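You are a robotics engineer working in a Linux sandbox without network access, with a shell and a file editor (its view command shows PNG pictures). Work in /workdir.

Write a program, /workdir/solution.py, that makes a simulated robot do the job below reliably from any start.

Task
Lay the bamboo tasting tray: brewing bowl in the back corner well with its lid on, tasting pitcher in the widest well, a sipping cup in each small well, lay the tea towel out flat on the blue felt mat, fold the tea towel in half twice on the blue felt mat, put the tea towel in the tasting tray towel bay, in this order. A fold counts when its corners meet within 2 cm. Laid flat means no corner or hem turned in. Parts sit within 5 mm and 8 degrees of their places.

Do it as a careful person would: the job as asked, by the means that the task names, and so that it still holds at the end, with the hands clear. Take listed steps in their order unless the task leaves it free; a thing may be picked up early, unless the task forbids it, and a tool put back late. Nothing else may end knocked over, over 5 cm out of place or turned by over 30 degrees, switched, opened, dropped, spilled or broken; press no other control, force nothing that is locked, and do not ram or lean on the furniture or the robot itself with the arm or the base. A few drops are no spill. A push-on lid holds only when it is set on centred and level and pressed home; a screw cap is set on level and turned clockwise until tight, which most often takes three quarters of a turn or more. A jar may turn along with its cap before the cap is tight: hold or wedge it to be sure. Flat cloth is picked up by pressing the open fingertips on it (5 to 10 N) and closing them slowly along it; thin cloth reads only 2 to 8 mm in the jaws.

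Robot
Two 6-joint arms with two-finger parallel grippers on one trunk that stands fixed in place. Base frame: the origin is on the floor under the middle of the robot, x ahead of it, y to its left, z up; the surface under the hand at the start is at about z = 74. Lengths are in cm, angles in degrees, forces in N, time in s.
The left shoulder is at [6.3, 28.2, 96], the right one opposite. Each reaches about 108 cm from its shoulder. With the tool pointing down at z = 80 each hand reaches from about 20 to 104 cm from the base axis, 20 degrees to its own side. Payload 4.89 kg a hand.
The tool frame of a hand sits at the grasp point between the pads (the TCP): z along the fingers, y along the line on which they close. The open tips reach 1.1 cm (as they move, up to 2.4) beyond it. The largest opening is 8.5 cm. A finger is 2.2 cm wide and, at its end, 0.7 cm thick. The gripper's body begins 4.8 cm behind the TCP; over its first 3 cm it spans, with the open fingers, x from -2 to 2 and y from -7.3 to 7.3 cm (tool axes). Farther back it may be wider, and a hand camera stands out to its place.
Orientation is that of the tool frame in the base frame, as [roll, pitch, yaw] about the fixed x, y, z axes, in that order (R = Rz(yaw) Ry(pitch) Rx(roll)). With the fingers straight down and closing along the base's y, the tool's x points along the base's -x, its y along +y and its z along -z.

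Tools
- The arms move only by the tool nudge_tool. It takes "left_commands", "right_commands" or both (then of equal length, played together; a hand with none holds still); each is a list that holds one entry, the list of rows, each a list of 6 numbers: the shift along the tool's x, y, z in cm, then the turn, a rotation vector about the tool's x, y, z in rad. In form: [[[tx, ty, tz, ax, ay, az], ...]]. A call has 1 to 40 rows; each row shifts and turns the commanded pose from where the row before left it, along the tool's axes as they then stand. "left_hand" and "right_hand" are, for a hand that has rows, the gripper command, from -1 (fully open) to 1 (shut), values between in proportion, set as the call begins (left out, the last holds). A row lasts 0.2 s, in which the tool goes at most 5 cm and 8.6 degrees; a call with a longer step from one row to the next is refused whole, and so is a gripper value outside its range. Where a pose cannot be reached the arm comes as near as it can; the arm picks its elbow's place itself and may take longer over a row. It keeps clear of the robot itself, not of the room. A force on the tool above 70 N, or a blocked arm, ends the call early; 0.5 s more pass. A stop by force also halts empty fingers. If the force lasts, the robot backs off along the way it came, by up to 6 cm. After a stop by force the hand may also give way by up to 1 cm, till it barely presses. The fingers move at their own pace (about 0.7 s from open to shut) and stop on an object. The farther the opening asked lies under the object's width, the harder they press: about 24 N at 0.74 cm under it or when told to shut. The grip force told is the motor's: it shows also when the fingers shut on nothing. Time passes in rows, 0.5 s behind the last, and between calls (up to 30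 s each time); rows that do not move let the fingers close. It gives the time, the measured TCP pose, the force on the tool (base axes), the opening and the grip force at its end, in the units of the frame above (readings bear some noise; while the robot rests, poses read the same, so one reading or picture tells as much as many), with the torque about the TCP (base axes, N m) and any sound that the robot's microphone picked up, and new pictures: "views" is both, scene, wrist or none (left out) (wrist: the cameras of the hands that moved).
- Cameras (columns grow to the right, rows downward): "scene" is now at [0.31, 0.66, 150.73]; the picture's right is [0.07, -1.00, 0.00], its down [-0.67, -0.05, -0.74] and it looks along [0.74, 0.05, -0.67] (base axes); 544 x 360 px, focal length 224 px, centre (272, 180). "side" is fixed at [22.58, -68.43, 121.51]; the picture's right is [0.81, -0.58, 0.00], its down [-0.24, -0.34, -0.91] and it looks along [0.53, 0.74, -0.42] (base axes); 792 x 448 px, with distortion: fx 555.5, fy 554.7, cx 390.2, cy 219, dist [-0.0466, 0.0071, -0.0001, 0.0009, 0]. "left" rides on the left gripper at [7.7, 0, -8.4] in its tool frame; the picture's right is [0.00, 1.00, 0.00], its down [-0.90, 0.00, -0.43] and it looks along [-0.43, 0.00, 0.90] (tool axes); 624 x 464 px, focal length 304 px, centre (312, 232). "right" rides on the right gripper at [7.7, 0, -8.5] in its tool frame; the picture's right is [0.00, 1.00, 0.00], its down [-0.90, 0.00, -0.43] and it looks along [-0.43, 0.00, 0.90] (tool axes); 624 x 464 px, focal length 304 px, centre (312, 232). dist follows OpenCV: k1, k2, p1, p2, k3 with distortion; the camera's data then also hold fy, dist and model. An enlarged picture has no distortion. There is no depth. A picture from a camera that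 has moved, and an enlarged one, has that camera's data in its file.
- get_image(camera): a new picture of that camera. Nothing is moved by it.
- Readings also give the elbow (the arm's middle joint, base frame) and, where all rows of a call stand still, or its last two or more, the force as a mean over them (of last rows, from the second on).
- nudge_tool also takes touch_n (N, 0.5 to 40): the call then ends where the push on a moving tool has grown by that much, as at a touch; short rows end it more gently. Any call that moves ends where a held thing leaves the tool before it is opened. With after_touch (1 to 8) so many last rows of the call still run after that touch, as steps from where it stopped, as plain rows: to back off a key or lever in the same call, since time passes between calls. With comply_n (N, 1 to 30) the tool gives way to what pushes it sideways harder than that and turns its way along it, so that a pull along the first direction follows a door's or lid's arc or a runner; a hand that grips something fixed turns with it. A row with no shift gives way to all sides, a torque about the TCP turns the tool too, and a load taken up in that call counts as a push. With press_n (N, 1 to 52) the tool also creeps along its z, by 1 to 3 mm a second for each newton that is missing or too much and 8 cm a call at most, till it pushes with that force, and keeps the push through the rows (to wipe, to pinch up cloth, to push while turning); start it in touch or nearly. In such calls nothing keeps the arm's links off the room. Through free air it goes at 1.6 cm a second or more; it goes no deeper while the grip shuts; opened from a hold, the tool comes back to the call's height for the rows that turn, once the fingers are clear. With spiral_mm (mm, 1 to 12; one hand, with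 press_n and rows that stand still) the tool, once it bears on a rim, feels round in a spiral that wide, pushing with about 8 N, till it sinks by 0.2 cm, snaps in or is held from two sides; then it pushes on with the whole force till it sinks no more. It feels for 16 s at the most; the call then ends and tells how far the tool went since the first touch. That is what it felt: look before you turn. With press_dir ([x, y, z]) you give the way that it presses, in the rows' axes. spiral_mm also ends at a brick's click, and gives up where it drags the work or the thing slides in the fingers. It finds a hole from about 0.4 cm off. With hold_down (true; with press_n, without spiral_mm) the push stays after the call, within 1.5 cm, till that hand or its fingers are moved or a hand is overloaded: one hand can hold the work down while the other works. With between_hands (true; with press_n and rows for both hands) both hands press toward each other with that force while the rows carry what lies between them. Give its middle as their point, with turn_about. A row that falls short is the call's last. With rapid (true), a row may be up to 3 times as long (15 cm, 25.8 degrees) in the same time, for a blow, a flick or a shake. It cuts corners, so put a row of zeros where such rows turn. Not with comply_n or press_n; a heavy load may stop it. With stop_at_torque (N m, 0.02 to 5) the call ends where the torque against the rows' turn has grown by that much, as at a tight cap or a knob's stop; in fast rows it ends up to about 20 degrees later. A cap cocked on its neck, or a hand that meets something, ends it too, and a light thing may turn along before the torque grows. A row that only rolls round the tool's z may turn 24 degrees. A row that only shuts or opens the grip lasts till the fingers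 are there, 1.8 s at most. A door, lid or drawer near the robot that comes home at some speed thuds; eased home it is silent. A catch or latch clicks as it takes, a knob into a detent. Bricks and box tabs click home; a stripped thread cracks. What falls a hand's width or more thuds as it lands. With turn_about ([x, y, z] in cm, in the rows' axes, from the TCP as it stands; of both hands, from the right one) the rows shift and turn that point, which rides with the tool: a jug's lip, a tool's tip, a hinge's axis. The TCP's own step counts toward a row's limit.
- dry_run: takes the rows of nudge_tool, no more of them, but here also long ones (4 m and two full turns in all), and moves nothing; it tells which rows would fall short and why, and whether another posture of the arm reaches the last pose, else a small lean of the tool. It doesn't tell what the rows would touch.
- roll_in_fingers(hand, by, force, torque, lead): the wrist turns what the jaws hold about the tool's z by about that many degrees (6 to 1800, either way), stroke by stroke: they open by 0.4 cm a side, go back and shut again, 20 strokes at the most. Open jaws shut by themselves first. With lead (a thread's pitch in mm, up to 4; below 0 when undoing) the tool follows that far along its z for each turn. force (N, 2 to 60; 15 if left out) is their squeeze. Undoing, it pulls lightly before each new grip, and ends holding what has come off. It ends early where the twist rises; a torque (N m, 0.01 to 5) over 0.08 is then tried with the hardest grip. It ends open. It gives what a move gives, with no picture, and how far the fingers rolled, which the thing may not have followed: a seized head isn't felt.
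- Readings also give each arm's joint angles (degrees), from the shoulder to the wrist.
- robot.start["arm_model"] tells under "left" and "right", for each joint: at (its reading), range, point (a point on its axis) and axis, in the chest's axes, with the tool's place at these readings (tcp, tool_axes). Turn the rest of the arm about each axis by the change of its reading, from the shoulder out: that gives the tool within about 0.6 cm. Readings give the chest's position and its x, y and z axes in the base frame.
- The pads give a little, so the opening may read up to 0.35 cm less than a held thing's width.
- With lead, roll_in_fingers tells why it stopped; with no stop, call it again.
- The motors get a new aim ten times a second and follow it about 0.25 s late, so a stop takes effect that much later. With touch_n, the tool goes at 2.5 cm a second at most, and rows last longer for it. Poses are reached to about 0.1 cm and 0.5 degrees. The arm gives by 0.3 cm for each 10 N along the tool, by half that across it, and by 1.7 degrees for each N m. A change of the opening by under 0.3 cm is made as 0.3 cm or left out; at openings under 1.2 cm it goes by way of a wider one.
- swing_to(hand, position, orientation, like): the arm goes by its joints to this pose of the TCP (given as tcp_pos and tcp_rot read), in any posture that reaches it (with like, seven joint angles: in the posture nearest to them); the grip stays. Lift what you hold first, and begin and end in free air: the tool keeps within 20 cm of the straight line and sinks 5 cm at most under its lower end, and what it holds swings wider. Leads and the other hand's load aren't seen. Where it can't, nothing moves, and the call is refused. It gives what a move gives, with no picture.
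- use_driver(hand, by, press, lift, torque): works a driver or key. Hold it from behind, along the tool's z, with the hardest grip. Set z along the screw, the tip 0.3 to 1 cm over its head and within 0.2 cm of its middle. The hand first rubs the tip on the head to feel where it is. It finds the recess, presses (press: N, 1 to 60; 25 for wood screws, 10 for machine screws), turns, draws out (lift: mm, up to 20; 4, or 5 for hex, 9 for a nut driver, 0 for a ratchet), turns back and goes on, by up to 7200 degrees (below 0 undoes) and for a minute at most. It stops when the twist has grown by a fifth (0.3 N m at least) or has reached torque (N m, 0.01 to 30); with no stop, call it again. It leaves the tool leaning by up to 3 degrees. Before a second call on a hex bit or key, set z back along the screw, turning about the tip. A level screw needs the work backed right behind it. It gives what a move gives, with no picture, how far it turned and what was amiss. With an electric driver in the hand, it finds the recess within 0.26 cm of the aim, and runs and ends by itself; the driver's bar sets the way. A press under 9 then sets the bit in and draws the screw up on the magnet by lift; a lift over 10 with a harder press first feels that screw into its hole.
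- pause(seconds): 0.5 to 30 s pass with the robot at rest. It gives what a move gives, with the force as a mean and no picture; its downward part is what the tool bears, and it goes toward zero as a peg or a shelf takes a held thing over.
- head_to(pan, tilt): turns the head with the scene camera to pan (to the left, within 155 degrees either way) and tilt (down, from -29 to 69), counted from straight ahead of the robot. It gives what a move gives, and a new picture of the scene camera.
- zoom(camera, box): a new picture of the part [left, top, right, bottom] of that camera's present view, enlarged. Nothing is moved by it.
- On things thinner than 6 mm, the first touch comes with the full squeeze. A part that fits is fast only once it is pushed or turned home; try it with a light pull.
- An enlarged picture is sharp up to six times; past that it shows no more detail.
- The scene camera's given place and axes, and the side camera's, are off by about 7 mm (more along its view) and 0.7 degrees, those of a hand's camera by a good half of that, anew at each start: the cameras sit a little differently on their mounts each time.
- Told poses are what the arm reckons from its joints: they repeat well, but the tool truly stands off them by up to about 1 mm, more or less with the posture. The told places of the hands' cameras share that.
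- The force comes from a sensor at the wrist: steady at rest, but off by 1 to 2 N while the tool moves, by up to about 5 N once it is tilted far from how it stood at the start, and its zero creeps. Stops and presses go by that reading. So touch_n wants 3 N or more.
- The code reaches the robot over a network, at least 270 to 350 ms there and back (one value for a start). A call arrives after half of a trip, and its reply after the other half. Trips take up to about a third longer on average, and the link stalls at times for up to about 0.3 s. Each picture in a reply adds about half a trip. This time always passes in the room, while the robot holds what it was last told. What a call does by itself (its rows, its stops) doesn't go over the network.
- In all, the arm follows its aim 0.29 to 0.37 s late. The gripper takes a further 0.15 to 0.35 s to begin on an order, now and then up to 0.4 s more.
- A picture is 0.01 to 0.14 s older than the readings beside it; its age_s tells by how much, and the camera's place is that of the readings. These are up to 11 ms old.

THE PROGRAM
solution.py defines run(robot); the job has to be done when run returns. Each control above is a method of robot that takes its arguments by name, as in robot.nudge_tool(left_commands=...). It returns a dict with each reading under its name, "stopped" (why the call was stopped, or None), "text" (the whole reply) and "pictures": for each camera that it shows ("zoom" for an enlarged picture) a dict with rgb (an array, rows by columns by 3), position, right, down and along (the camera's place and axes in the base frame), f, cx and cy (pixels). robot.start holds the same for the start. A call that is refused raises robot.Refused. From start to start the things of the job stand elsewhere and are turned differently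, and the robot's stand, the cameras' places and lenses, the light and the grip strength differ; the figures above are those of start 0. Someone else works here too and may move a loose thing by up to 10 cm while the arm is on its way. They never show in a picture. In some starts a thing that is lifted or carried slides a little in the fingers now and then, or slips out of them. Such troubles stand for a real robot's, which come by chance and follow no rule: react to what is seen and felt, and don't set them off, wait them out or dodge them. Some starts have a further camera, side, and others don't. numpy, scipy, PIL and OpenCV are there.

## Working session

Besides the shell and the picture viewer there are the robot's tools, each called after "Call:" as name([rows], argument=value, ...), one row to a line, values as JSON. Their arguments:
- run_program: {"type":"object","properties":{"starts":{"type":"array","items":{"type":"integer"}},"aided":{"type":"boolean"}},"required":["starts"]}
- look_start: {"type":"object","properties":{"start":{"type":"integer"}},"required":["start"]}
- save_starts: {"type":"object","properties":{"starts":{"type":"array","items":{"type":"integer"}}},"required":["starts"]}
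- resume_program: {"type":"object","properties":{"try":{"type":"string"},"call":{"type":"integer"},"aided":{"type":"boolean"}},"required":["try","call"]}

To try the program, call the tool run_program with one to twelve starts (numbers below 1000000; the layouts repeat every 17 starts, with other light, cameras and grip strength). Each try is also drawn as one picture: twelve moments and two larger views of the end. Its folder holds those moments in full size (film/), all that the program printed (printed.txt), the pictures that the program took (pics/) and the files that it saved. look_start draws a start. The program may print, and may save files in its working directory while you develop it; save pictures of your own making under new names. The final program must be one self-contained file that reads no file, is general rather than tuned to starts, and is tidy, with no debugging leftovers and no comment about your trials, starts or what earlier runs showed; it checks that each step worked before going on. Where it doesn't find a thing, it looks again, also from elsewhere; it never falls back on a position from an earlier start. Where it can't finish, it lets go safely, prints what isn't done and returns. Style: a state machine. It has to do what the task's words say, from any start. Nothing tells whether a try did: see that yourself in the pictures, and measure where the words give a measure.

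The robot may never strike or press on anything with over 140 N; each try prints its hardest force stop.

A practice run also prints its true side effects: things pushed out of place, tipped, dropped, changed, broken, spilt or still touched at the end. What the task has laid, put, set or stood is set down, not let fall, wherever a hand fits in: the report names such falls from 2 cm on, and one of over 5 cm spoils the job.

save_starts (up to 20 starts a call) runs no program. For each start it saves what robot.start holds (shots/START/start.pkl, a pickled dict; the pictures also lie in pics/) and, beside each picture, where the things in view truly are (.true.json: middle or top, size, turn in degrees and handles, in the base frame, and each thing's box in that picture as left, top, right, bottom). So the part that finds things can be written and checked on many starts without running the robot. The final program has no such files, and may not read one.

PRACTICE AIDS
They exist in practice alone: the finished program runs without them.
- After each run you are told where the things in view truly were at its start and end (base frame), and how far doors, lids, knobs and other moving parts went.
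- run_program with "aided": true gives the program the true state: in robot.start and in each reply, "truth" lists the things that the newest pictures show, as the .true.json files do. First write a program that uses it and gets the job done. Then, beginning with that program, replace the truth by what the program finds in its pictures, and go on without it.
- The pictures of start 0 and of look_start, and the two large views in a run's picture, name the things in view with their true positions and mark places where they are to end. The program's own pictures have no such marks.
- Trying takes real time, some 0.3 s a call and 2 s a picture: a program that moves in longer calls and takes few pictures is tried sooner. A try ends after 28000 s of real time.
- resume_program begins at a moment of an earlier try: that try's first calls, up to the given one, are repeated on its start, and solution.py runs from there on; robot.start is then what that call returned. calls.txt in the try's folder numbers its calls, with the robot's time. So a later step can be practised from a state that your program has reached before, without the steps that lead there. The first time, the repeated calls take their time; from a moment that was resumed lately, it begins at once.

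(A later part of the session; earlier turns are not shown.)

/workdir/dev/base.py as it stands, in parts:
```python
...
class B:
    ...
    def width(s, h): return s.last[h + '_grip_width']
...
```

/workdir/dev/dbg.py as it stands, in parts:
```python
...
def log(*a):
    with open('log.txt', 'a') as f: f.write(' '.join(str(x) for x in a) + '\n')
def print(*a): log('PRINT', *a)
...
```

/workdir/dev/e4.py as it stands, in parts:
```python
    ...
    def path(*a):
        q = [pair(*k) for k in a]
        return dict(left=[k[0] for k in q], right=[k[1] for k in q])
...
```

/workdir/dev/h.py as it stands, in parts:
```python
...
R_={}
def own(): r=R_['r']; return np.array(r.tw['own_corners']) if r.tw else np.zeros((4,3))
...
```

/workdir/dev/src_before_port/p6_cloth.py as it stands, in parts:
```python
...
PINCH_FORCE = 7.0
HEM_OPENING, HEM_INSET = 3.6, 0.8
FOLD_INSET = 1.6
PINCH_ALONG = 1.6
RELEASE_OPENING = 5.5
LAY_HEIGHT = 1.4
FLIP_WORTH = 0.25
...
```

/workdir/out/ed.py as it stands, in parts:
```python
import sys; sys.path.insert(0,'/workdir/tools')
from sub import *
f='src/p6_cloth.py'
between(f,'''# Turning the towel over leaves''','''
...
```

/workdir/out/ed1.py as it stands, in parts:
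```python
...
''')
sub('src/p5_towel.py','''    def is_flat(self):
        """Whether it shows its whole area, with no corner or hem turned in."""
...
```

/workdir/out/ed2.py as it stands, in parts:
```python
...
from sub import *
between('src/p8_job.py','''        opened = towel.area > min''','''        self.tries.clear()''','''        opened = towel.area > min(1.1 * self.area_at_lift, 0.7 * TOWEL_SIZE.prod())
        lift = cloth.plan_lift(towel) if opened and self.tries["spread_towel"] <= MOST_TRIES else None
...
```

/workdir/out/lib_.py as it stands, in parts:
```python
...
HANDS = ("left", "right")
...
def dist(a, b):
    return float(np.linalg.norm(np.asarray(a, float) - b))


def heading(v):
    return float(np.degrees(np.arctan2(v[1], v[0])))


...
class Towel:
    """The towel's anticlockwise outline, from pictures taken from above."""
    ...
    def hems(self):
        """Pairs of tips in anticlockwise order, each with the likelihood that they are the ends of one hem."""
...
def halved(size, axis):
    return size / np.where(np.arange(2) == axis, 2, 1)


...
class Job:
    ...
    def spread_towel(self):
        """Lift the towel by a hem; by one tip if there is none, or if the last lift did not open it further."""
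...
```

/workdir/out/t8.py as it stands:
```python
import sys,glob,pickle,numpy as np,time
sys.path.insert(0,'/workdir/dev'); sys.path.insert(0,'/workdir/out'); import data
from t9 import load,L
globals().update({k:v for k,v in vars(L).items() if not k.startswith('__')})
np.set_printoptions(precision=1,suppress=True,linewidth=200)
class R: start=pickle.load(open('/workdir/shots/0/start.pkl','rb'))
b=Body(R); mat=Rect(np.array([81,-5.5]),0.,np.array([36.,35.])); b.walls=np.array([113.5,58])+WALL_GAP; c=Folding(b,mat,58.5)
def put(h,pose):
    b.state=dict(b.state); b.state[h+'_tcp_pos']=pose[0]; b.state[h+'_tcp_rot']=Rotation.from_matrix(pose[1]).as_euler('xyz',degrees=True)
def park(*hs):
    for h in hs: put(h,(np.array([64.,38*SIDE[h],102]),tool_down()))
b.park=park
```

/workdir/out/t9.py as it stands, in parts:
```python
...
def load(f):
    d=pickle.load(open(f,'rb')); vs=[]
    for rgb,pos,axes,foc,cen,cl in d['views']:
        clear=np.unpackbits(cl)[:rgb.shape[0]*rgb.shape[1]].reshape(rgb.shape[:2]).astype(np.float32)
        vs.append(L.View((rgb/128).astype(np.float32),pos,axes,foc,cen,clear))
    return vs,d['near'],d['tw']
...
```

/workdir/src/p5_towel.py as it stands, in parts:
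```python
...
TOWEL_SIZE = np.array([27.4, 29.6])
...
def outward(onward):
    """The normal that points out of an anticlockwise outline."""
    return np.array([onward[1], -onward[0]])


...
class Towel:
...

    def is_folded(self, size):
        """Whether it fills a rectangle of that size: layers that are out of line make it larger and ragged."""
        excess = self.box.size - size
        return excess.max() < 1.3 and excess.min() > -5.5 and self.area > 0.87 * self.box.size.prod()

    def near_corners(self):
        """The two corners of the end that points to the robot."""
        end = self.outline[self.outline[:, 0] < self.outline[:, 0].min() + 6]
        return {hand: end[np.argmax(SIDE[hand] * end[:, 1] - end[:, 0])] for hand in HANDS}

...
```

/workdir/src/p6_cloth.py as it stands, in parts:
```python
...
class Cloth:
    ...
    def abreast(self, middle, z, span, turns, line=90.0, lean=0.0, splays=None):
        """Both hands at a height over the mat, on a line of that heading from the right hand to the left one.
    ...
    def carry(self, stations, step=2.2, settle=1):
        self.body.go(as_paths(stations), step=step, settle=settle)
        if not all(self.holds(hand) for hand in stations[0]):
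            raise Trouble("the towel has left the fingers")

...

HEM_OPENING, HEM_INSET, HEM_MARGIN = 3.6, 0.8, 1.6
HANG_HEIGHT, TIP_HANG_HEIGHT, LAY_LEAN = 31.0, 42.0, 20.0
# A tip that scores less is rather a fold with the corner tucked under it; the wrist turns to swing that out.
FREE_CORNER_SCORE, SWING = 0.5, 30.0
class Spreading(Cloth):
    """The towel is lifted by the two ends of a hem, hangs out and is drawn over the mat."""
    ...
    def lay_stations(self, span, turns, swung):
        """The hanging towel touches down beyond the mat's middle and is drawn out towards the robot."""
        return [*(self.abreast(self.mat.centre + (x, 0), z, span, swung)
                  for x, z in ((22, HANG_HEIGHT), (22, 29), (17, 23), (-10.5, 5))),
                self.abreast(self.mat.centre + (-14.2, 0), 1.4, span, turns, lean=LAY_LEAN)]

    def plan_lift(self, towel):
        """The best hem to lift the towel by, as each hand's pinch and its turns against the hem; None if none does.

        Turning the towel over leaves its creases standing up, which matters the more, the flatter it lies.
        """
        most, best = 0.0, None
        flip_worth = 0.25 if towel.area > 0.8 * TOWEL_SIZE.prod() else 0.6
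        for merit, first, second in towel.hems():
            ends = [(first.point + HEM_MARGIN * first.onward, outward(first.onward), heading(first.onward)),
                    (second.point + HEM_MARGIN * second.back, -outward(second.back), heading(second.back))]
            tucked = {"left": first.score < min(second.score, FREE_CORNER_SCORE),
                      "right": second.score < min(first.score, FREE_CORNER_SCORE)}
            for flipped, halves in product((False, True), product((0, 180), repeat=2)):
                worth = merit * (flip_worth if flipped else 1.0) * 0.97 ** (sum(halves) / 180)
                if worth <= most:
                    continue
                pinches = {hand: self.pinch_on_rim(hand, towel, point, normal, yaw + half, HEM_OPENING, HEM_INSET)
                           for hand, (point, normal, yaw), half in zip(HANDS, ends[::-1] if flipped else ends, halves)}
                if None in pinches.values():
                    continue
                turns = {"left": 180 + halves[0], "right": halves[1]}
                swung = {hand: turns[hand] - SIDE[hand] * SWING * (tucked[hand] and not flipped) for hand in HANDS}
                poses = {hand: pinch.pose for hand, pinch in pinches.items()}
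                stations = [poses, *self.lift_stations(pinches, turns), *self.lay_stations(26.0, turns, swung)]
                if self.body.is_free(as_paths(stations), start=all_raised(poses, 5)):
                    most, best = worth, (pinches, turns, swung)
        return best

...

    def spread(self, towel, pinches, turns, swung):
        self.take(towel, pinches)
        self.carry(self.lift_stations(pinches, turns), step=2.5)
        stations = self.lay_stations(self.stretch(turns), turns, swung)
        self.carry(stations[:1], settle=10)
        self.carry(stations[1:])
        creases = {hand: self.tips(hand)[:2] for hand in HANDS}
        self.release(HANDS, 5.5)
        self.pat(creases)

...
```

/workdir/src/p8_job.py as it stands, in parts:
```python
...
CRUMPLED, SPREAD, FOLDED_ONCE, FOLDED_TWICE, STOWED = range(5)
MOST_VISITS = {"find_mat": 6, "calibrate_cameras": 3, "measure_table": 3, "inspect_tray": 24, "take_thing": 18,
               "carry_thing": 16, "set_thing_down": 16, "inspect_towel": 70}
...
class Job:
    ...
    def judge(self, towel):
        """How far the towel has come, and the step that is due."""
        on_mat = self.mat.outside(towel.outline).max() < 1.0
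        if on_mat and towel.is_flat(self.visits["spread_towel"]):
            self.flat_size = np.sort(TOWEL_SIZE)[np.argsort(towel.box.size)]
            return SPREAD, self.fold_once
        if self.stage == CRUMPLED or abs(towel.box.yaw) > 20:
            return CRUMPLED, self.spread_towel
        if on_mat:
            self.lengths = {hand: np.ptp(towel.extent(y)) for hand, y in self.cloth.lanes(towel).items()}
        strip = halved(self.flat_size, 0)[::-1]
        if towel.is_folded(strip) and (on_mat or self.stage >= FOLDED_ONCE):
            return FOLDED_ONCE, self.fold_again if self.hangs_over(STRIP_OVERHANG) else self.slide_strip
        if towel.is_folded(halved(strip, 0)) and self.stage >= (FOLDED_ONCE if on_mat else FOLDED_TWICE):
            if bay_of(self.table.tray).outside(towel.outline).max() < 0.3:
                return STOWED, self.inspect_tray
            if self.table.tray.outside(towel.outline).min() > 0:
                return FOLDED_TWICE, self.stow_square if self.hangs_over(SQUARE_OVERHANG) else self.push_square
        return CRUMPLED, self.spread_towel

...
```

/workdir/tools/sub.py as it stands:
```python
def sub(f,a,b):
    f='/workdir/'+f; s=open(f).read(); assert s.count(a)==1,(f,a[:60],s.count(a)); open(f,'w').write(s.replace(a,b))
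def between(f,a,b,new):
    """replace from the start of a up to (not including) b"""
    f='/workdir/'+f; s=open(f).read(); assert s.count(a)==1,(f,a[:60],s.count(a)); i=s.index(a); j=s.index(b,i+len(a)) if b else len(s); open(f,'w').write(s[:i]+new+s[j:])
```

```bash
cd /workdir && cat > out/t24.py <<'EOF'
import re,glob,ast,numpy as np,sys
rows=[]
for run in sys.argv[1:]:
  for d in sorted(glob.glob(f'/workdir/runs/{run}_start*'),key=lambda d:int(d.split('start')[1])):
    L=[l.replace('np.float64','') for l in open(d+'/log.txt')]
    took=[i for i,l in enumerate(L) if l.startswith('TOOK')]
    if not took: continue
    i=took[0]; T=ast.literal_eval(L[i][5:].strip())
    def tw(i):
        l=next(l for l in L[i::-1] if l.startswith('      tw')); return np.array(ast.literal_eval(l[9:l.index(']]')+2]))
    j=max(k for k in range(i) if "n=4 {'press_n" in L[k])
    k=max(k for k in range(j) if "touch_n" in L[k])
    p=np.array(ast.literal_eval(re.search(r'l (\[.*?\])',L[j]).group(1))); F=re.search(r'F(\[.*?\])',L[j]).group(1)
    O0=tw(k-1); O1=tw(i)
    li=next((k for k in range(i,len(L)) if L[k].startswith('LOOK')),None)
    if li is None: continue
    look=L[li]; O=np.array(ast.literal_eval(look[look.rindex('[['):])); D=lambda a,b: np.linalg.norm(O[a,:2]-O[b,:2])
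    rows.append((p[0],f"{run}/{d.split('start')[1]:>2} tcp {p} c3 {O0[3]} -> {O1[3]} w {T[0][0]:.2f} g {T[0][1]:.0f} | z3 {O[3,2]-74.4:.1f} 03 {D(0,3):.1f} open {re.search(r'max [^ ]+ ([^ ]+)',look).group(1)}"))
for r in sorted(rows): print(r[1])
EOF
python3 out/t24.py 035 037 038 | cut -c1-200
```

```text
037/76 tcp [ 67.5  -23.95  76.64] c3 [ 66.9 -22.2  74.7] -> [ 67.9 -22.1  76. ] w 0.20 g 32 | z3 0.3 03 29.6 open 0.98
038/96 tcp [ 67.51 -23.95  76.67] c3 [ 66.9 -22.2  74.7] -> [ 67.7 -22.8  76.6] w 0.17 g 43 | z3 0.1 03 29.7 open 0.84
035/10 tcp [ 67.53 -24.04  76.68] c3 [ 66.9 -22.2  74.7] -> [ 67.9 -22.2  76.1] w 0.21 g 43 | z3 0.3 03 29.2 open 0.99
037/79 tcp [ 67.54 -23.73  76.69] c3 [ 66.9 -22.2  74.7] -> [ 67.6 -22.4  74.9] w 0.23 g 22 | z3 0.1 03 28.6 open 0.96
035/ 0 tcp [ 67.55 -23.83  76.77] c3 [ 66.9 -22.2  74.7] -> [ 67.6 -23.1  75.2] w 0.20 g 24 | z3 0.6 03 29.5 open 0.96
035/ 7 tcp [ 67.55 -23.95  76.68] c3 [ 66.9 -22.2  74.7] -> [ 67.9 -22.1  75.9] w 0.20 g 24 | z3 0.3 03 29.1 open 0.98
038/90 tcp [ 67.57 -24.    76.71] c3 [ 66.9 -22.2  74.7] -> [ 67.9 -22.   76.1] w 0.20 g 31 | z3 0.2 03 29.6 open 0.99
037/74 tcp [ 67.59 -23.74  76.75] c3 [ 66.9 -22.2  74.7] -> [ 67.5 -23.3  75.3] w 0.15 g 41 | z3 0.7 03 29.5 open 1.0
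038/94 tcp [ 67.59 -23.75  76.72] c3 [ 66.9 -22.2  74.7] -> [ 67.7 -22.8  74.6] w 0.25 g 25 | z3 0.1 03 29.2 open 0.99
037/82 tcp [ 67.6  -24.    76.74] c3 [ 66.9 -22.2  74.7] -> [ 67.7 -23.4  77. ] w 0.20 g 36 | z3 0.2 03 29.6 open 0.99
035/ 3 tcp [ 67.61 -23.82  76.64] c3 [ 66.9 -22.2  74.7] -> [ 67.9 -22.   76. ] w 0.21 g 31 | z3 0.4 03 29.1 open 0.98
037/78 tcp [ 67.61 -23.93  76.72] c3 [ 66.9 -22.2  74.7] -> [ 67.9 -21.9  76.3] w 0.20 g 31 | z3 0.1 03 29.7 open 0.88
035/ 9 tcp [ 67.62 -23.73  76.78] c3 [ 66.9 -22.2  74.7] -> [ 67.6 -23.6  75.4] w 0.21 g 31 | z3 1.0 03 29.5 open 0.91
038/92 tcp [ 67.62 -23.99  76.67] c3 [ 66.9 -22.2  74.7] -> [ 67.8 -22.1  76.1] w 0.20 g 29 | z3 0.1 03 29.6 open 0.99
037/75 tcp [ 67.63 -23.81  76.61] c3 [ 66.9 -22.2  74.7] -> [ 67.8 -22.6  76.2] w 0.19 g 28 | z3 0.2 03 29.7 open 0.97
038/93 tcp [ 67.63 -24.05  76.75] c3 [ 66.9 -22.2  74.7] -> [ 67.7 -23.7  77. ] w 0.20 g 37 | z3 0.2 03 29.7 open 0.99
035/ 8 tcp [ 67.64 -23.74  76.77] c3 [ 66.9 -22.2  74.7] -> [ 67.7 -22.8  74.6] w 0.25 g 26 | z3 0.1 03 28.7 open 0.97
037/83 tcp [ 67.66 -23.83  76.77] c3 [ 66.9 -22.2  74.7] -> [ 67.7 -22.6  74.8] w 0.20 g 39 | z3 0.1 03 29.3 open 0.97
038/85 tcp [ 67.68 -23.74  76.79] c3 [ 66.9 -22.2  74.7] -> [ 67.7 -22.4  74.8] w 0.17 g 27 | z3 0.6 03 27.8 open 0.99
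035/11 tcp [ 67.69 -23.77  76.75] c3 [ 66.9 -22.2  74.7] -> [ 67.7 -22.8  74.6] w 0.23 g 20 | z3 0.1 03 28.4 open 0.98
037/77 tcp [ 67.69 -23.84  76.78] c3 [ 66.9 -22.2  74.7] -> [ 67.8 -22.8  76.5] w 0.20 g 24 | z3 0.2 03 29.8 open 0.99
037/80 tcp [ 67.69 -23.92  76.71] c3 [ 66.9 -22.2  74.7] -> [ 67.7 -23.2  76.9] w 0.19 g 25 | z3 0.1 03 29.7 open 0.99
037/73 tcp [ 67.7  -23.84  76.74] c3 [ 66.9 -22.2  74.7] -> [ 67.6 -23.4  77. ] w 0.19 g 43 | z3 0.2 03 29.4 open 0.96
035/ 2 tcp [ 67.71 -23.84  76.66] c3 [ 66.9 -22.2  74.7] -> [ 68.  -22.1  77.3] w 0.20 g 36 | z3 0.2 03 28.5 open 0.97
035/ 6 tcp [ 67.71 -23.79  76.81] c3 [ 66.9 -22.2  74.7] -> [ 67.7 -23.6  76.6] w 0.15 g 43 | z3 0.2 03 28.8 open 0.97
038/91 tcp [ 67.72 -23.75  76.68] c3 [ 66.9 -22.2  74.7] -> [ 67.8 -22.2  74.9] w 0.26 g 31 | z3 0.1 03 28.8 open 0.97
037/84 tcp [ 67.73 -23.86  76.63] c3 [ 66.9 -22.2  74.7] -> [ 67.8 -23.7  76.8] w 0.20 g 30 | z3 0.1 03 29.7 open 0.99
038/88 tcp [ 67.73 -23.64  76.62] c3 [ 66.9 -22.2  74.7] -> [ 67.8 -22.6  75.3] w 0.24 g 24 | z3 0.1 03 28.3 open 0.98
035/ 5 tcp [ 67.74 -23.86  76.73] c3 [ 66.9 -22.2  74.7] -> [ 67.9 -22.5  75. ] w 0.24 g 31 | z3 0.1 03 27.4 open 0.98
038/87 tcp [ 67.75 -23.81  76.76] c3 [ 66.9 -22.2  74.7] -> [ 67.7 -23.3  76.7] w 0.21 g 34 | z3 0.9 03 29.6 open 0.98
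038/95 tcp [ 67.75 -23.88  76.69] c3 [ 66.9 -22.2  74.7] -> [ 68.  -22.2  77.1] w 0.20 g 37 | z3 0.1 03 29.5 open 0.98
035/ 1 tcp [ 67.8  -23.83  76.8 ] c3 [ 66.9 -22.2  74.7] -> [ 68.  -22.3  74.9] w 0.24 g 21 | z3 0.1 03 29.3 open 0.97
038/89 tcp [ 67.83 -23.7   76.67] c3 [ 66.9 -22.2  74.7] -> [ 67.9 -22.3  74.8] w 0.24 g 42 | z3 0.1 03 28.5 open 0.96
035/ 4 tcp [ 67.84 -23.7   76.77] c3 [ 66.9 -22.2  74.7] -> [ 67.9 -22.2  74.9] w 0.25 g 24 | z3 0.5 03 29.1 open 0.97
038/86 tcp [ 67.85 -23.79  76.87] c3 [ 66.9 -22.2  74.7] -> [ 68.  -22.3  74.8] w 0.24 g 36 | z3 0.1 03 28.7 open 0.98
037/81 tcp [ 68.57 -23.67  76.55] c3 [ 66.9 -22.2  75.1] -> [ 67.6 -23.4  76.8] w 0.23 g 32 | z3 1.4 03 26.7 open 0.48
```

```bash
cd /workdir && cat > out/t25.py <<'EOF'
import re,glob,ast,numpy as np,sys
rows=[]
for run in sys.argv[1:]:
  for d in sorted(glob.glob(f'/workdir/runs/{run}_start*'),key=lambda d:int(d.split('start')[1])):
    L=[l.replace('np.float64','') for l in open(d+'/log.txt')]
    took=[i for i,l in enumerate(L) if l.startswith('TOOK')]
    if not took: continue
    i=took[0]; T=ast.literal_eval(L[i][5:].strip())
    def tw(i):
        l=next(l for l in L[i::-1] if l.startswith('      tw')); return np.array(ast.literal_eval(l[9:l.index(']]')+2]))
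    j=max(k for k in range(i) if "n=4 {'press_n" in L[k])
    p=np.array(ast.literal_eval(re.search(r' r (\[.*?\])',L[j]).group(1)))
    O1=tw(i); sp=next(k for k in range(i,len(L)) if L[k].startswith('SPAN'))
    H=tw(sp); pr=np.array(ast.literal_eval(re.search(r' r (\[.*?\])',next(l for l in L[sp::-1] if ' r [' in l)).group(1)))
    nx=next(k for k in range(sp+1,len(L)) if L[k].startswith('      tw')); H2=tw(nx); pr2=np.array(ast.literal_eval(re.search(r' r (\[.*?\])',L[nx-1]).group(1)))
    li=next((k for k in range(i,len(L)) if L[k].startswith('LOOK')),None)
    if li is None: continue
    look=L[li]; O=np.array(ast.literal_eval(look[look.rindex('[['):])); D=lambda a,b: np.linalg.norm(O[a,:2]-O[b,:2])
    rows.append((p[1],f"{run}/{d.split('start')[1]:>2} tcp {p[:2]} w {T[1][0]:.2f} span {float(L[sp].split()[1]):.1f} c2 {(H[2]-pr).round(1)} then c2 {(H2[2]-pr2).round(1)} c1 {(H2[1]-pr2).round(1)} | 01 {D(0,1):.1f} 23 {D(2,3):.1f} open {re.search(r'max [^ ]+ ([^ ]+)',look).group(1)}"))
for r in sorted(rows): print(r[1])
EOF
python3 out/t25.py 035 037 038 | cut -c1-200
```

```text
035/ 5 tcp [ 72.75 -41.28] w 0.19 span 20.0 c2 [-3.4 -2.8 -2.9] then c2 [-1.8 -2.1 -4. ] c1 [  3.9  -0.8 -30.2] | 01 27.4 23 26.4 open 0.98
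037/77 tcp [ 72.57 -41.25] w 0.20 span 19.3 c2 [-3.  -1.4 -3.7] then c2 [-0.9 -1.  -4.7] c1 [  4.9  -1.4 -30. ] | 01 27.5 23 26.1 open 0.99
038/94 tcp [ 72.69 -41.25] w 0.22 span 20.1 c2 [-2.3 -1.4 -3.9] then c2 [-0.1 -1.6 -3.6] c1 [  3.2  -1.3 -30. ] | 01 27.4 23 26.1 open 0.99
035/ 8 tcp [ 72.63 -41.17] w 0.14 span 18.7 c2 [-2.6 -1.7 -4. ] then c2 [-0.5 -1.1 -4.5] c1 [  4.6  -0.9 -30. ] | 01 27.6 23 25.9 open 0.97
035/10 tcp [ 72.56 -41.16] w 0.15 span 19.4 c2 [-3.7 -1.4 -2.7] then c2 [-1.9 -0.7 -3.8] c1 [  3.2   0.1 -30.1] | 01 27.5 23 26.3 open 0.99
037/73 tcp [ 72.68 -41.16] w 0.16 span 20.0 c2 [-0.1  1.1 -3.1] then c2 [ 0.6  1.4 -2.5] c1 [  4.2  -1.8 -29.8] | 01 27.6 23 21.9 open 0.96
035/ 7 tcp [ 72.6  -41.15] w 0.20 span 19.3 c2 [-1.9 -4.1 -2.6] then c2 [-0.6 -3.5 -3.1] c1 [  3.4  -0.5 -30.1] | 01 27.3 23 26.0 open 0.98
038/89 tcp [ 72.63 -41.15] w 0.17 span 19.0 c2 [-1.8 -4.  -2.8] then c2 [ 0.9 -3.9 -1.7] c1 [  3.7  -2.3 -30. ] | 01 27.6 23 25.1 open 0.96
035/ 4 tcp [ 72.69 -41.14] w 0.19 span 18.8 c2 [-3.1 -2.6 -2.5] then c2 [-1.7 -1.6 -3.7] c1 [  4.5  -0.8 -30.1] | 01 27.6 23 25.3 open 0.97
035/ 0 tcp [ 72.66 -41.12] w 0.20 span 17.5 c2 [-3.1 -2.4 -2.7] then c2 [-1.7 -1.7 -3.7] c1 [  4.   -0.9 -30.2] | 01 27.5 23 24.4 open 0.96
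035/ 3 tcp [ 72.7  -41.12] w 0.15 span 19.3 c2 [-2.  -4.  -2.9] then c2 [-0.3 -3.7 -3.3] c1 [  3.8   0.  -30.1] | 01 27.5 23 26.2 open 0.98
037/79 tcp [ 72.55 -41.11] w 0.21 span 18.4 c2 [-3.2 -2.3 -2.6] then c2 [-1.7 -1.3 -3.8] c1 [  4.1  -1.1 -30. ] | 01 27.0 23 25.1 open 0.96
038/91 tcp [ 72.62 -41.11] w 0.16 span 19.0 c2 [-3.3 -1.8 -3.2] then c2 [-1.3 -1.3 -2.4] c1 [  4.3  -2.6 -29.9] | 01 27.6 23 25.4 open 0.97
037/80 tcp [ 72.69 -41.1 ] w 0.16 span 19.1 c2 [-3.5 -1.4 -3. ] then c2 [-1.7 -0.9 -4.3] c1 [  4.4  -1.4 -30.2] | 01 27.4 23 26.4 open 0.99
038/90 tcp [ 72.68 -41.1 ] w 0.15 span 19.3 c2 [-3.7 -1.2 -2.8] then c2 [-1.2 -2.5 -1.9] c1 [  5.   -3.9 -29.7] | 01 27.4 23 26.7 open 0.99
035/ 6 tcp [ 72.57 -41.08] w 0.15 span 18.2 c2 [-3.5 -1.7 -3.1] then c2 [-1.6 -0.5 -4.1] c1 [  4.1  -2.6 -30. ] | 01 27.5 23 25.5 open 0.97
037/83 tcp [ 72.62 -41.08] w 0.17 span 18.7 c2 [-3.6 -1.4 -3. ] then c2 [-1.7 -0.8 -4.1] c1 [  4.1  -1.1 -30. ] | 01 27.5 23 25.1 open 0.97
038/96 tcp [ 72.54 -41.08] w 0.17 span 19.3 c2 [-3.2 -1.  -3.5] then c2 [-0.5 -1.2 -3.8] c1 [  5.2  -3.8 -29.8] | 01 16.9 23 27.2 open 0.84
035/ 9 tcp [ 72.57 -41.06] w 0.16 span 18.2 c2 [-3.5 -1.4 -2.9] then c2 [-1.5 -1.  -4.2] c1 [  5.   -1.6 -29.8] | 01 23.3 23 24.7 open 0.91
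038/88 tcp [ 72.76 -41.06] w 0.20 span 19.8 c2 [-3.2 -1.9 -3.3] then c2 [-1.  -2.6 -2. ] c1 [  4.2  -2.6 -30. ] | 01 27.6 23 26.0 open 0.98
037/75 tcp [ 72.66 -41.05] w 0.19 span 19.5 c2 [-3.4 -1.9 -3. ] then c2 [-1.5 -1.2 -4.2] c1 [  5.3  -1.3 -29.9] | 01 27.6 23 26.2 open 0.97
037/82 tcp [ 72.46 -41.05] w 0.15 span 19.3 c2 [-3.6 -1.4 -2.7] then c2 [-1.7 -0.4 -4.1] c1 [  4.7  -1.3 -29.8] | 01 27.5 23 26.5 open 0.99
035/11 tcp [ 72.38 -41.04] w 0.20 span 19.9 c2 [-3.5 -1.1 -3. ] then c2 [-1.5  0.  -4. ] c1 [  3.4  -1.6 -30.1] | 01 27.4 23 26.6 open 0.98
037/74 tcp [ 72.57 -41.04] w 0.15 span 18.6 c2 [-3.4 -0.7 -3.1] then c2 [-1.6 -0.4 -4. ] c1 [  4.2  -1.8 -30.1] | 01 27.5 23 25.8 open 1.0
038/87 tcp [ 72.67 -41.04] w 0.16 span 19.4 c2 [-2.8 -1.8 -3.8] then c2 [-0.2 -1.8 -3.8] c1 [  4.4  -3.4 -30. ] | 01 27.4 23 26.0 open 0.98
038/85 tcp [ 72.56 -41.03] w 0.17 span 19.0 c2 [-3.6 -1.6 -3.1] then c2 [-0.9 -0.8 -3.5] c1 [  4.3  -3.  -29.9] | 01 27.3 23 25.5 open 0.99
038/86 tcp [ 72.7  -41.02] w 0.17 span 19.1 c2 [-3.6 -1.4 -2.9] then c2 [-1.1 -2.9 -1.7] c1 [  3.7  -2.6 -30.1] | 01 27.6 23 26.1 open 0.98
038/92 tcp [ 72.58 -41.02] w 0.20 span 18.5 c2 [-3.4 -0.7 -3. ] then c2 [-0.7 -0.9 -3.7] c1 [  4.9  -3.7 -29.8] | 01 27.5 23 26.2 open 0.99
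037/76 tcp [ 72.68 -41.01] w 0.16 span 19.1 c2 [-3.7 -1.7 -2.7] then c2 [-1.8 -0.9 -4. ] c1 [  3.4  -0.8 -30.2] | 01 27.5 23 26.3 open 0.98
038/93 tcp [ 72.56 -40.99] w 0.17 span 18.9 c2 [-3.2 -1.6 -3.7] then c2 [-0.3 -1.7 -3.9] c1 [  4.7  -3.2 -30. ] | 01 27.5 23 26.6 open 0.99
038/95 tcp [ 72.73 -40.99] w 0.16 span 18.9 c2 [-3.6 -0.9 -2.9] then c2 [-1.3 -0.7 -3.2] c1 [  4.2  -3.4 -29.8] | 01 27.5 23 26.4 open 0.98
035/ 2 tcp [ 72.6  -40.98] w 0.16 span 19.1 c2 [-3.6 -1.2 -2.8] then c2 [-1.7 -0.8 -4.2] c1 [  4.6  -1.2 -30. ] | 01 27.5 23 26.9 open 0.97
037/78 tcp [ 72.32 -40.97] w 0.17 span 18.6 c2 [-3.2 -0.4 -3. ] then c2 [-1.5  0.2 -3.8] c1 [  5.   -2.  -29.8] | 01 22.3 23 21.5 open 0.88
035/ 1 tcp [ 72.8  -40.95] w 0.19 span 19.0 c2 [-3.4 -1.9 -3. ] then c2 [-1.5 -1.1 -4.2] c1 [  4.4  -0.8 -30.1] | 01 27.6 23 25.6 open 0.97
037/84 tcp [ 72.51 -40.9 ] w 0.15 span 19.6 c2 [-3.6 -1.2 -2.9] then c2 [-1.7 -0.1 -4.1] c1 [  3.7  -1.8 -30.1] | 01 27.2 23 26.7 open 0.99
037/81 tcp [ 83.78 -37.03] w 0.20 span 31.8 c2 [ -3.5  16.8 -18.4] then c2 [  0.2  16.5 -19. ] c1 [ 2.4 -0.4 -3.4] | 01 22.1 23 24.5 open 0.48
```

```bash
cd /workdir && cat > out/t26.py <<'EOF'
import re,glob,ast,numpy as np,sys
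for run in sys.argv[1:]:
  for d in sorted(glob.glob(f'/workdir/runs/{run}_start*'),key=lambda d:int(d.split('start')[1])):
    L=[l.replace('np.float64','') for l in open(d+'/log.txt')]
    out=[]; ov=None; seen=False
    for l in L:
        if l.startswith('OVER'): ov=l
        if l.startswith('LOOK'):
            w=l.split()
            if w[2]=='push_square':
                seen=True; m=re.search(r'\] (\S+) \[\s*([\d.]+)\s+([\d.]+)\s*\] fill (\S+) \w+ max (\S+)',l); out.append('P(yaw %s g%s)'%(m.group(1),m.group(5)))
            elif seen and ov and w[2] in('stow_square','spread_towel'):
                T=ast.literal_eval(ov[ov.index('true')+5:]); m=re.search(r'\] (\S+) \[\s*([\d.]+)\s+([\d.]+)\s*\] fill (\S+) \w+ max (\S+)',l)
                out.append(w[2][:4]+' yaw %s '%m.group(1)+re.sub(r'\s+',' ',ov[5:ov.index('true')])+' '.join('%.1f/%.1f'%t[:2] for t in T)+' g'+m.group(5)); ov=None
            elif seen and w[2] in('inspect_tray','withdraw'): out.append('END g'+re.search(r'max (\S+)',l).group(1)); break
            if seen and w[2]=='spread_towel': break
        if seen and l.startswith('CLAMP'): out.append(l[5:l.index(']')+1])
        if seen and l.startswith('PRINT'): out.append('<'+l[19:45].strip()+'>')
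    print(run,d.split('start')[1],' '.join(out))
EOF
python3 out/t26.py 037 038 | cut -c1-420
```

```text
037 73 P(yaw 4.1 g0.5) stow yaw -3.2 [3.2 3.87] top [1.24 2.25] far [4.16 4.74] 2.3/-2.5 1.9/-2.8 1.2/-2.9 1.0/-3.1 g1.5  [0.35, 0.45] <: no free way for the arm> <: no free way for the arm> <: no free way for the arm> <: no free way for the arm> <: no free way for the arm> <: no free way for the arm> <: no free way for the arm> <: no free way for the arm> <: no free way for the arm> <: no free way for the arm> <: no
037 74 P(yaw -2.0 g2.2) stow yaw 2.3 [4.02 3.92] top [1.72 2.53] far [4.66 4.33] 3.0/-1.4 2.1/-1.0 1.8/-1.2 2.1/0.4 g2.2  [0.4, 0.4] END g2.0
037 75 P(yaw -5.2 g1.2) stow yaw -1.3 [3.62 3.87] top [1.84 1.99] far [4.55 4.82] 2.5/-2.7 1.9/-1.8 1.8/-1.9 2.4/-1.4 g1.3 <the fingers did not catch> stow yaw -2.6 [3.73 3.87] top [1.14 1.64] far [4.63 4.82] 2.2/-3.0 1.8/-1.9 1.5/-2.1 2.5/-1.8 g1.2  [0.38, 0.38] <: no free way for the arm> <: no free way for the arm> <: no free way for the arm> <: no free way for the arm> <: no free way for the arm> <: no free way f
037 76 P(yaw -4.8 g1.2) stow yaw -2.5 [3.72 3.96] top [1.24 1.84] far [4.62 5.11] 2.4/-3.0 2.0/-2.0 2.0/-2.3 2.4/-1.7 g1.3  [0.36, 0.4] <: no free way for the arm> <: no free way for the arm> <: no free way for the arm> <: no free way for the arm> <: no free way for the arm> <: no free way for the arm> <: no free way for the arm> <: no free way for the arm> <: no free way for the arm> <: no free way for the arm> <: n
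037 77 P(yaw -3.8 g1.5) stow yaw 0.7 [3.88 3.94] top [1.02 1.36] far [5.08 4.96] 2.2/-3.5 1.8/-2.0 1.7/-2.2 2.5/-2.4 g1.6  [0.4, 0.43] END g1.3
037 78 P(yaw -0.0 g1.1) stow yaw 3.0 [3.63 3.23] top [1.62 2.31] far [3.82 3.85] 2.1/-0.8 2.0/-1.0 1.7/-1.1 1.2/-0.7 g1.1  [0.41, 0.41] <: no free way for the arm> <: no free way for the arm> <: no free way for the arm> <: no free way for the arm> <: no free way for the arm> <: no free way for the arm> <: no free way for the arm> <: no free way for the arm> <: no free way for the arm> <: no free way for the arm> <: n
037 79 P(yaw -2.5 g1.6) stow yaw 2.5 [4.27 4.08] top [2.07 2.68] far [4.83 4.14] 3.0/-1.3 1.1/-1.0 1.3/-1.1 2.0/-0.5 g1.9  [0.39, 0.44] END g1.3
037 80 P(yaw -4.5 g1.0) stow yaw -1.0 [3.79 3.73] top [2.08 2.25] far [4.41 4.75] 2.6/-2.4 2.1/-1.7 1.9/-1.9 2.6/-1.2 g1.2  [0.38, 0.45] <: no free way for the arm> <: no free way for the arm> <: no free way for the arm> <: no free way for the arm> <: no free way for the arm> <: no free way for the arm> <: no free way for the arm> <: no free way for the arm> <: no free way for the arm> <: no free way for the arm> <: 
037 81 P(yaw -1.3 g2.5) stow yaw -7.1 [3.5 4.52] top [2.19 1.96] far [3.82 4.89] 2.3/-2.5 3.5/-2.8 3.0/-2.4 0.9/-2.0 g2.8  [0.39, 0.43] END g2.5
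037 82 P(yaw -5.7 g1.4) stow yaw 0.0 [3.75 4.03] top [1.24 1.71] far [4.82 4.59] 2.3/-3.0 1.9/-1.8 1.7/-2.1 2.4/-1.9 g1.4  [0.4, 0.4] END g1.4
037 83 P(yaw -3.9 g1.4) stow yaw -3.5 [3.94 4.23] top [1.03 1.76] far [4.94 5.37] 2.5/-3.9 2.1/-2.4 1.8/-2.7 2.6/-2.8 g1.6  [0.35, 0.41] END g1.5
037 84 P(yaw -3.2 g0.9) stow yaw -1.3 [3.79 3.99] top [1.6 2.01] far [4.57 4.48] 2.6/-2.7 2.1/-1.7 1.9/-2.1 2.6/-1.7 g1.1  [0.41, 0.41] END g1.1
038 85 P(yaw -4.6 g2.8) stow yaw -2.7 [3.34 3.73] top [2.44 2.58] far [3.94 4.55] 2.8/-1.8 2.4/-1.5 2.2/-1.8 1.2/0.3 g3.0  [0.41, 0.44] END g3.1
038 86 P(yaw -2.1 g1.1) stow yaw -3.7 [3.69 3.84] top [1.72 2.35] far [4.48 4.91] 2.7/-2.6 2.3/-2.0 2.3/-2.3 3.0/-1.5 g1.2  [0.41, 0.41]
038 87 P(yaw -3.5 g1.2) spre yaw -10.0 [3.22 3.12] top [1.34 1.88] far [3.06 2.91] 1.9/-2.1 2.1/-0.8 g1.2
038 88 P(yaw -2.7 g1.1) P(yaw -4.8 g1.3) stow yaw -2.5 [4.16 4.29] top [1.36 2.4 ] far [5.47 5.62] 2.7/-3.6 2.3/-2.8 2.1/-3.0 3.0/-2.4 g1.3  [0.41, 0.44] END g1.1
038 89 P(yaw -3.0 g1.4) stow yaw -1.6 [3.82 3.86] top [2.43 2.58] far [4.26 4.45] 2.6/-1.9 2.0/-1.3 1.8/-1.6 2.5/-0.5 g1.4  [0.38, 0.38] END g1.4
038 90 P(yaw -3.6 g1.1) stow yaw 2.7 [4.09 3.79] top [1.17 1.9 ] far [5.08 4.53] 2.4/-2.2 1.8/-1.5 1.7/-1.9 2.2/-1.1 g1.1  [1.0, 0.4] END g1.0
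038 91 P(yaw -2.1 g1.0) stow yaw -2.5 [3.75 4.06] top [1.72 2.62] far [4.56 4.22] 2.8/-2.7 2.4/-2.3 2.2/-2.4 3.1/-1.5 g1.3  [0.38, 0.38] END g1.2
038 92 P(yaw -3.9 g1.2) stow yaw 7.0 [4.4 3.61] top [1.36 2. ] far [5.25 4.3 ] 2.3/-1.4 1.6/-0.8 1.6/-1.0 1.7/-0.3 g1.3  [0.96, 0.4]
038 93 P(yaw -4.1 g1.1) stow yaw 6.0 [4.45 3.7 ] top [1.36 1.96] far [5.51 4.62] 2.3/-1.8 1.9/-1.3 1.6/-1.5 2.1/-0.6 g1.2  [0.43, 0.41]
038 94 P(yaw -4.0 g0.9) stow yaw -1.1 [3.94 3.93] top [2.31 2.51] far [4.42 4.78] 2.5/-2.4 2.0/-1.7 1.7/-2.0 2.6/-1.4 g1.1  [0.4, 0.43] END g0.8
038 95 P(yaw -4.1 g1.0) stow yaw 0.4 [3.65 3.69] top [1.46 2.2 ] far [4.59 4.45] 2.5/-2.0 2.0/-1.3 1.9/-1.8 2.4/-1.0 g1.0  [0.4, 0.4] END g0.8
038 96 P(yaw 8.5 g1.1) stow yaw 0.0 [3.91 3.83] top [0.97 1.27] far [4.96 3.14] 1.9/-2.2 1.5/-2.8 0.9/-2.6 0.8/-2.8 g1.9 <the fingers did not catch> stow yaw -0.2 [3.41 3.93] top [0.92 1.17] far [5.05 3.23] 2.0/-2.6 1.6/-2.8 1.3/-2.5 1.0/-2.4 g1.8 <the fingers did not catch> stow yaw -0.2 [3.93 4. ] top [0.81 1.12] far [4.92 3.23] 1.9/-2.7 1.6/-3.1 1.3/-2.5 1.1/-2.5 g1.9 <the fingers did not catch> spre yaw -0.0 [3.7
```

```bash
cd /workdir && cat > out/t27.py <<'EOF'
import re,glob,ast,numpy as np,sys
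rows=[]
for run in sys.argv[1:]:
  for d in sorted(glob.glob(f'/workdir/runs/{run}_start*'),key=lambda d:int(d.split('start')[1])):
    L=[l.replace('np.float64','') for l in open(d+'/log.txt') if l.startswith('LOOK')]
    prev=''
    for l in L:
        m=re.match(r'LOOK \d+ (\w+) area (\d+) \[\s*(\S+)\s+(\S+)\s*\] (\S+) \[\s*([\d.]+)\s+([\d.]+)\s*\] fill (\S+) (\w+) max (\S+) (\S+) (\S+) (\{.*?\})',l)
        st,a,cx,cy,yaw,sx,sy,fill,wh,g,op,tz,gs=m.groups(); n=len(ast.literal_eval(gs))
        if prev in('fold_again','push_square','stow_square') and (float(g)>1.7 or float(fill)<.9 or max(float(sx),float(sy))>15.3 or st=='spread_towel'):
            rows.append(f"{prev[:5]}->{st[:6]} {run}/{d.split('start')[1]} yaw {yaw} {sx[:4]}x{sy[:4]} fill {fill} g {g} n{n} z {tz}")
        prev=st
print('\n'.join(sorted(rows)))
EOF
python3 out/t27.py 030 035 037 038 | cut -c1-200
```

```text
fold_->fold_a 037/78 yaw 1.0 27.2x13.8 fill 0.97 g 0.8 n2 z 75.4
fold_->push_s 030/6 yaw -2.3 13.6x15.2 fill 0.97 g 2.3 n6 z 76.6
fold_->push_s 030/7 yaw -0.0 14.2x14.5 fill 0.99 g 2.4 n6 z 76.5
fold_->push_s 035/9 yaw 4.4 15.3x14.0 fill 0.98 g 0.9 n6 z 75.8
fold_->push_s 037/73 yaw 4.1 15.3x13.9 fill 0.98 g 0.5 n6 z 75.7
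fold_->push_s 037/74 yaw -2.0 14.3x14.6 fill 0.99 g 2.2 n6 z 76.3
fold_->push_s 037/78 yaw -0.0 15.3x13.8 fill 0.99 g 1.1 n6 z 75.9
fold_->push_s 037/81 yaw -1.3 14.5x14.7 fill 0.97 g 2.5 n6 z 76.8
fold_->push_s 038/85 yaw -4.6 14.1x14.6 fill 0.98 g 2.8 n6 z 76.4
fold_->spread 037/81 yaw -34.1 17.2x14.1 fill 0.78 g 8.1 n5 z 78.4
fold_->spread 037/82 yaw 5.3 15.2x15.5 fill 0.88 g 5.4 n6 z 77.5
push_->spread 030/5 yaw -1.5 9.84x14.8 fill 0.98 g 1.4 n6 z 75.8
push_->spread 030/6 yaw -1.0 9.97x15.4 fill 0.95 g 1.7 n6 z 76.8
push_->spread 038/87 yaw -10.0 12.0x14.9 fill 0.85 g 1.2 n6 z 77.6
push_->stow_s 030/7 yaw 2.1 12.8x14.9 fill 0.94 g 2.3 n6 z 77.8
push_->stow_s 037/74 yaw 2.3 12.5x14.9 fill 0.92 g 2.2 n6 z 76.5
push_->stow_s 037/79 yaw 2.5 12.9x14.9 fill 0.92 g 1.9 n6 z 76.5
push_->stow_s 037/81 yaw -7.1 12.7x15.1 fill 0.90 g 2.8 n6 z 76.3
push_->stow_s 038/85 yaw -2.7 12.5x14.8 fill 0.96 g 3.0 n6 z 76.8
push_->stow_s 038/92 yaw 7.0 11.9x15.0 fill 0.89 g 1.3 n6 z 76.7
push_->stow_s 038/93 yaw 6.0 11.7x15.1 fill 0.88 g 1.2 n6 z 76.7
push_->stow_s 038/96 yaw 0.0 11.7x14.5 fill 0.92 g 1.9 n6 z 76.6
stow_->end 035/10 yaw 3.3 14.0x14.4 fill 0.96 g 1.8 n6 z 77.0
stow_->inspec 037/74 yaw -1.8 14.0x14.6 fill 0.98 g 2.0 n6 z 76.9
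stow_->inspec 037/81 yaw -3.5 14.4x14.6 fill 0.97 g 2.5 n6 z 76.7
stow_->inspec 038/85 yaw 2.0 13.2x13.4 fill 0.88 g 3.1 n6 z 80.3
stow_->spread 035/9 yaw -6.0 11.7x14.3 fill 0.86 g 4.5 n6 z 77.0
stow_->spread 038/86 yaw 11.1 13.6x14.1 fill 0.79 g 1.3 n6 z 80.7
stow_->spread 038/92 yaw 15.6 13.4x14.4 fill 0.92 g 1.2 n6 z 79.3
stow_->spread 038/93 yaw 5.1 13.5x13.6 fill 0.75 g 2.5 n6 z 80.7
stow_->spread 038/96 yaw -0.0 11.5x14.5 fill 0.93 g 1.6 n6 z 76.5
stow_->stow_s 030/7 yaw 1.2 12.8x14.8 fill 0.95 g 2.2 n6 z 77.5
stow_->stow_s 030/7 yaw 2.2 12.8x14.7 fill 0.96 g 2.2 n6 z 77.5
stow_->stow_s 035/9 yaw -0.5 10.7x14.4 fill 0.93 g 2.0 n6 z 76.3
stow_->stow_s 038/96 yaw -0.2 11.4x14.5 fill 0.93 g 1.9 n6 z 76.5
stow_->stow_s 038/96 yaw -0.2 11.5x14.6 fill 0.92 g 1.8 n6 z 76.6
```

```bash
cd /workdir/out && cat > t28.py <<'EOF'
exec(open('t8.py').read())
for run in ('035','037','038'):
  out=[]
  for d in sorted(glob.glob(f'../runs/{run}_start*')):
    f=sorted(glob.glob(d+'/d_*spread_towel.pkl'))[0]
    views,near,tw=load(f); t=Towel(views,near); m,a,b_=t.hems()[0]
    out.append('%.2f/%.2f'%(a.score,b_.score)+str(a.point)+str(a.onward.round(2)*10))
  print(run,' '.join(out))
EOF
python3 t28.py
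```

```text
035 0.57/0.33[ 67.  -22.1][-1.3 -9.9] 0.58/0.35[ 67.2 -22.1][-1.3 -9.9] 0.48/0.35[ 67.1 -22.4][-1.8 -9.8] 0.55/0.31[ 67.  -22.1][-1.6 -9.9] 0.50/0.28[ 67.1 -22.1][-1.8 -9.8] 0.44/0.35[ 67.1 -22.1][-1.8 -9.8] 0.57/0.26[ 67.2 -22. ][-1.6 -9.9] 0.58/0.30[ 67.2 -22.2][-1.4 -9.9] 0.49/0.32[ 67.2 -22. ][-1.8 -9.8] 0.57/0.38[ 67.  -22.2][-1.5 -9.9] 0.68/0.30[ 67.1 -22.1][-1.6 -9.9] 0.49/0.26[ 67.1 -22. ][-1.8 -9.8]
037 0.57/0.25[ 67.2 -22.1][-1.7 -9.9] 0.62/0.31[ 67.  -22.1][-1.4 -9.9] 0.59/0.32[ 67.  -22.1][-1.5 -9.9] 0.56/0.38[ 67.  -22.2][-1.6 -9.9] 0.61/0.26[ 67.2 -22. ][-1.6 -9.9] 0.54/0.21[ 67.1 -22.1][-1.7 -9.9] 0.57/0.29[ 67. -22.][-1.5 -9.9] 0.57/0.33[ 67.2 -22.2][-1.7 -9.9] 0.60/0.25[ 67.2 -22.2][-1.7 -9.9] 0.46/0.35[ 67.  -22.2][-1.7 -9.9] 0.54/0.34[ 67.  -22.1][-1.3 -9.9] 0.47/0.31[ 67.3 -22.1][-1.9 -9.8]
038 0.63/0.33[ 67.1 -22.1][-1.5 -9.9] 0.52/0.28[ 67.2 -22.1][-1.4 -9.9] 0.60/0.31[ 67.1 -22.1][-1.6 -9.9] 0.61/0.34[ 67.1 -22. ][-1.4 -9.9] 0.55/0.25[ 67.2 -22. ][-1.6 -9.9] 0.54/0.32[ 67.  -22.3][-1.4 -9.9] 0.51/0.28[ 67.2 -22. ][-1.7 -9.9] 0.55/0.32[ 67.1 -22.2][-1.5 -9.9] 0.56/0.38[ 67.1 -22.3][-1.7 -9.9] 0.51/0.29[ 67.  -22.1][-1.3 -9.9] 0.51/0.35[ 67.2 -22.1][-1.7 -9.9] 0.49/0.39[ 67.1 -22.2][-1.6 -9.9]
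```

```bash
cd /workdir && cp dev/x.py dev/x038.py && cat > /tmp/e.py <<'EOF'
import sys; sys.path.insert(0,'/workdir/tools')
from sub import *
f='src/p6_cloth.py'
sub(f,'HEM_OPENING, HEM_INSET, HEM_MARGIN = 3.6, 0.8, 1.6\nHANG_HEIGHT, TIP_HANG_HEIGHT, LAY_LEAN = 31.0, 42.0, 20.0\n',
 'HEM_OPENING, HEM_INSET = 3.6, 0.8\n# A free corner that gets between the fingers rolls up, so they keep farther from it than from a folded tip.\nCORNER_MARGIN, TIP_MARGIN = 2.1, 1.6\nHANG_HEIGHT, TIP_HANG_HEIGHT, LAY_LEAN, MOST_LAYS = 31.0, 42.0, 20.0, 3\n')
sub(f,'''        return [*(self.abreast(self.mat.centre + (x, 0), z, span, swung)
                  for x, z in ((22, HANG_HEIGHT), (22, 29), (17, 23), (-10.5, 5))),
''','''        return [*(self.abreast(self.mat.centre + (x, 0), z, span, swung, lean=lean) for x, z, lean in (
                    (0, HANG_HEIGHT, 0), (22, HANG_HEIGHT, 0), (22, 29, 0), (17, 23, 0), (-10.5, 5, 0), (-10.5, 5, -25))),
''')
sub(f,'''            ends = [(first.point + HEM_MARGIN * first.onward, outward(first.onward), heading(first.onward)),
                    (second.point + HEM_MARGIN * second.back, -outward(second.back), heading(second.back))]
            tucked = {"left": first.score < min(second.score, FREE_CORNER_SCORE),
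                      "right": second.score < min(first.score, FREE_CORNER_SCORE)}
''','''            tucked = {"left": first.score < min(second.score, FREE_CORNER_SCORE),
                      "right": second.score < min(first.score, FREE_CORNER_SCORE)}
            margins = [TIP_MARGIN if tucked[hand] else CORNER_MARGIN for hand in HANDS]
            ends = [(first.point + margins[0] * first.onward, outward(first.onward), heading(first.onward)),
                    (second.point + margins[1] * second.back, -outward(second.back), heading(second.back))]
''')
sub(f,'''    def spread(self, towel, pinches, turns, swung):
''','''    def lies_wide(self):
        """Whether the far part of the towel, as the holding hands see it, has come down at its full width."""
        outline = Towel([self.body.look(hand) for hand in HANDS], self.mat.centre).outline
        behind = outline[:, 0].max() - outline[:, 0]
        slices = [outline[np.abs(behind - at) < 0.5, 1] for at in np.arange(2.5, 14)]
        return all(len(ys) and np.ptp(ys) > TOWEL_SIZE.min() - 1.4 for ys in slices)

    def spread(self, towel, pinches, turns, swung):
''')
sub(f,'''        self.carry(stations[:1], settle=10)
        self.carry(stations[1:])
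        creases''','''        for _ in range(MOST_LAYS):
            self.carry(stations[:2], settle=10)
            self.carry(stations[2:-1])
            if self.lies_wide():
                break
        self.carry(stations[-1:])
        creases''')
f='src/p5_towel.py'
between(f,'    def is_folded(self, size):','    def near_corners','''    def is_folded(self, size, slack=0.0):
        """Whether it fills a rectangle of that size: layers that are out of line make it larger and ragged."""
        excess = self.box.size - size
        return (excess.max() < 1.3 + slack and excess.min() > -5.5
                and self.area > (0.87 - 0.1 * slack) * self.box.size.prod())

''')
f='src/p8_job.py'
sub(f,'''        if towel.is_folded(halved(strip, 0)) and self.stage >= (FOLDED_ONCE if on_mat else FOLDED_TWICE):
''','''        slack = 1.2 if self.stage >= FOLDED_TWICE else 0.0
        if towel.is_folded(halved(strip, 0), slack) and self.stage >= (FOLDED_ONCE if on_mat else FOLDED_TWICE):
''')
EOF
python3 /tmp/e.py && cat > dev/x.py <<'EOF'
SKIP_TRAY=True
MOST_VISITS.update(spread_towel=3)
def variant(v,j):
    global CORNER_MARGIN
    CORNER_MARGIN=(2.0,2.3,2.6)[v%3]; log('VARIANT',CORNER_MARGIN)
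    n=[0]; f=Spreading.lies_wide
    def lw(s):
        views=[s.body.look(h) for h in HANDS]; t=Towel(views,s.mat.centre); o=t.outline; be=o[:,0].max()-o[:,0]
        W=[np.ptp(o[np.abs(be-a)<.5,1]) if (np.abs(be-a)<.5).any() else 0 for a in np.arange(2.5,14)]; O=own()
        pickle.dump(dict(views=[(np.clip(v.rgb*128,0,255).astype(np.uint8),v.position,v.axes,v.focal,v.centre,np.packbits(v.clear>.5)) for v in views],near=s.mat.centre,tw=R_['r'].tw),open('w_%03d.pkl'%R_['r'].n,'wb'))
        log('WIDE',np.round(W,1),o[:,0].max(),O.tolist()); log('NOTE','w%.1f(%.1f)'%(min(W),dist(O[0],O[1]))); n[0]+=1
        return min(W)>TOWEL_SIZE.min()-1.4 and not (v%2 and n[0]==1)
    Spreading.lies_wide=lw
EOF
tools/exp.sh dev/h.py dev/x.py; cd out; cat > t29.py <<'EOF'
exec(open('t8.py').read())
for s in (85,88,90):
    f=sorted(glob.glob(f'../runs/038_start{s}/d_*spread_towel.pkl'))[0]
    views,near,tw=load(f); t=Towel(views,near); park(*HANDS); t0=time.time(); r=c.plan_lift(t); print({h:p.point for h,p in r[0].items()},r[1:],time.time()-t0)
EOF
python3 t29.py
```

```text
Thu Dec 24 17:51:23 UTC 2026
{'left': array([ 67.5, -24.3]), 'right': array([ 72.6, -41. ])} ({'left': 180, 'right': 0}, {'left': np.float64(180.0), 'right': 30.0}) 0.14811229705810547
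{'left': array([ 67.6, -24.2]), 'right': array([ 72.6, -41.1])} ({'left': 180, 'right': 0}, {'left': np.float64(180.0), 'right': 30.0}) 0.14652490615844727
{'left': array([ 67.5, -24.5]), 'right': array([ 72.6, -41.2])} ({'left': 180, 'right': 0}, {'left': np.float64(180.0), 'right': 30.0}) 0.14790773391723633
```

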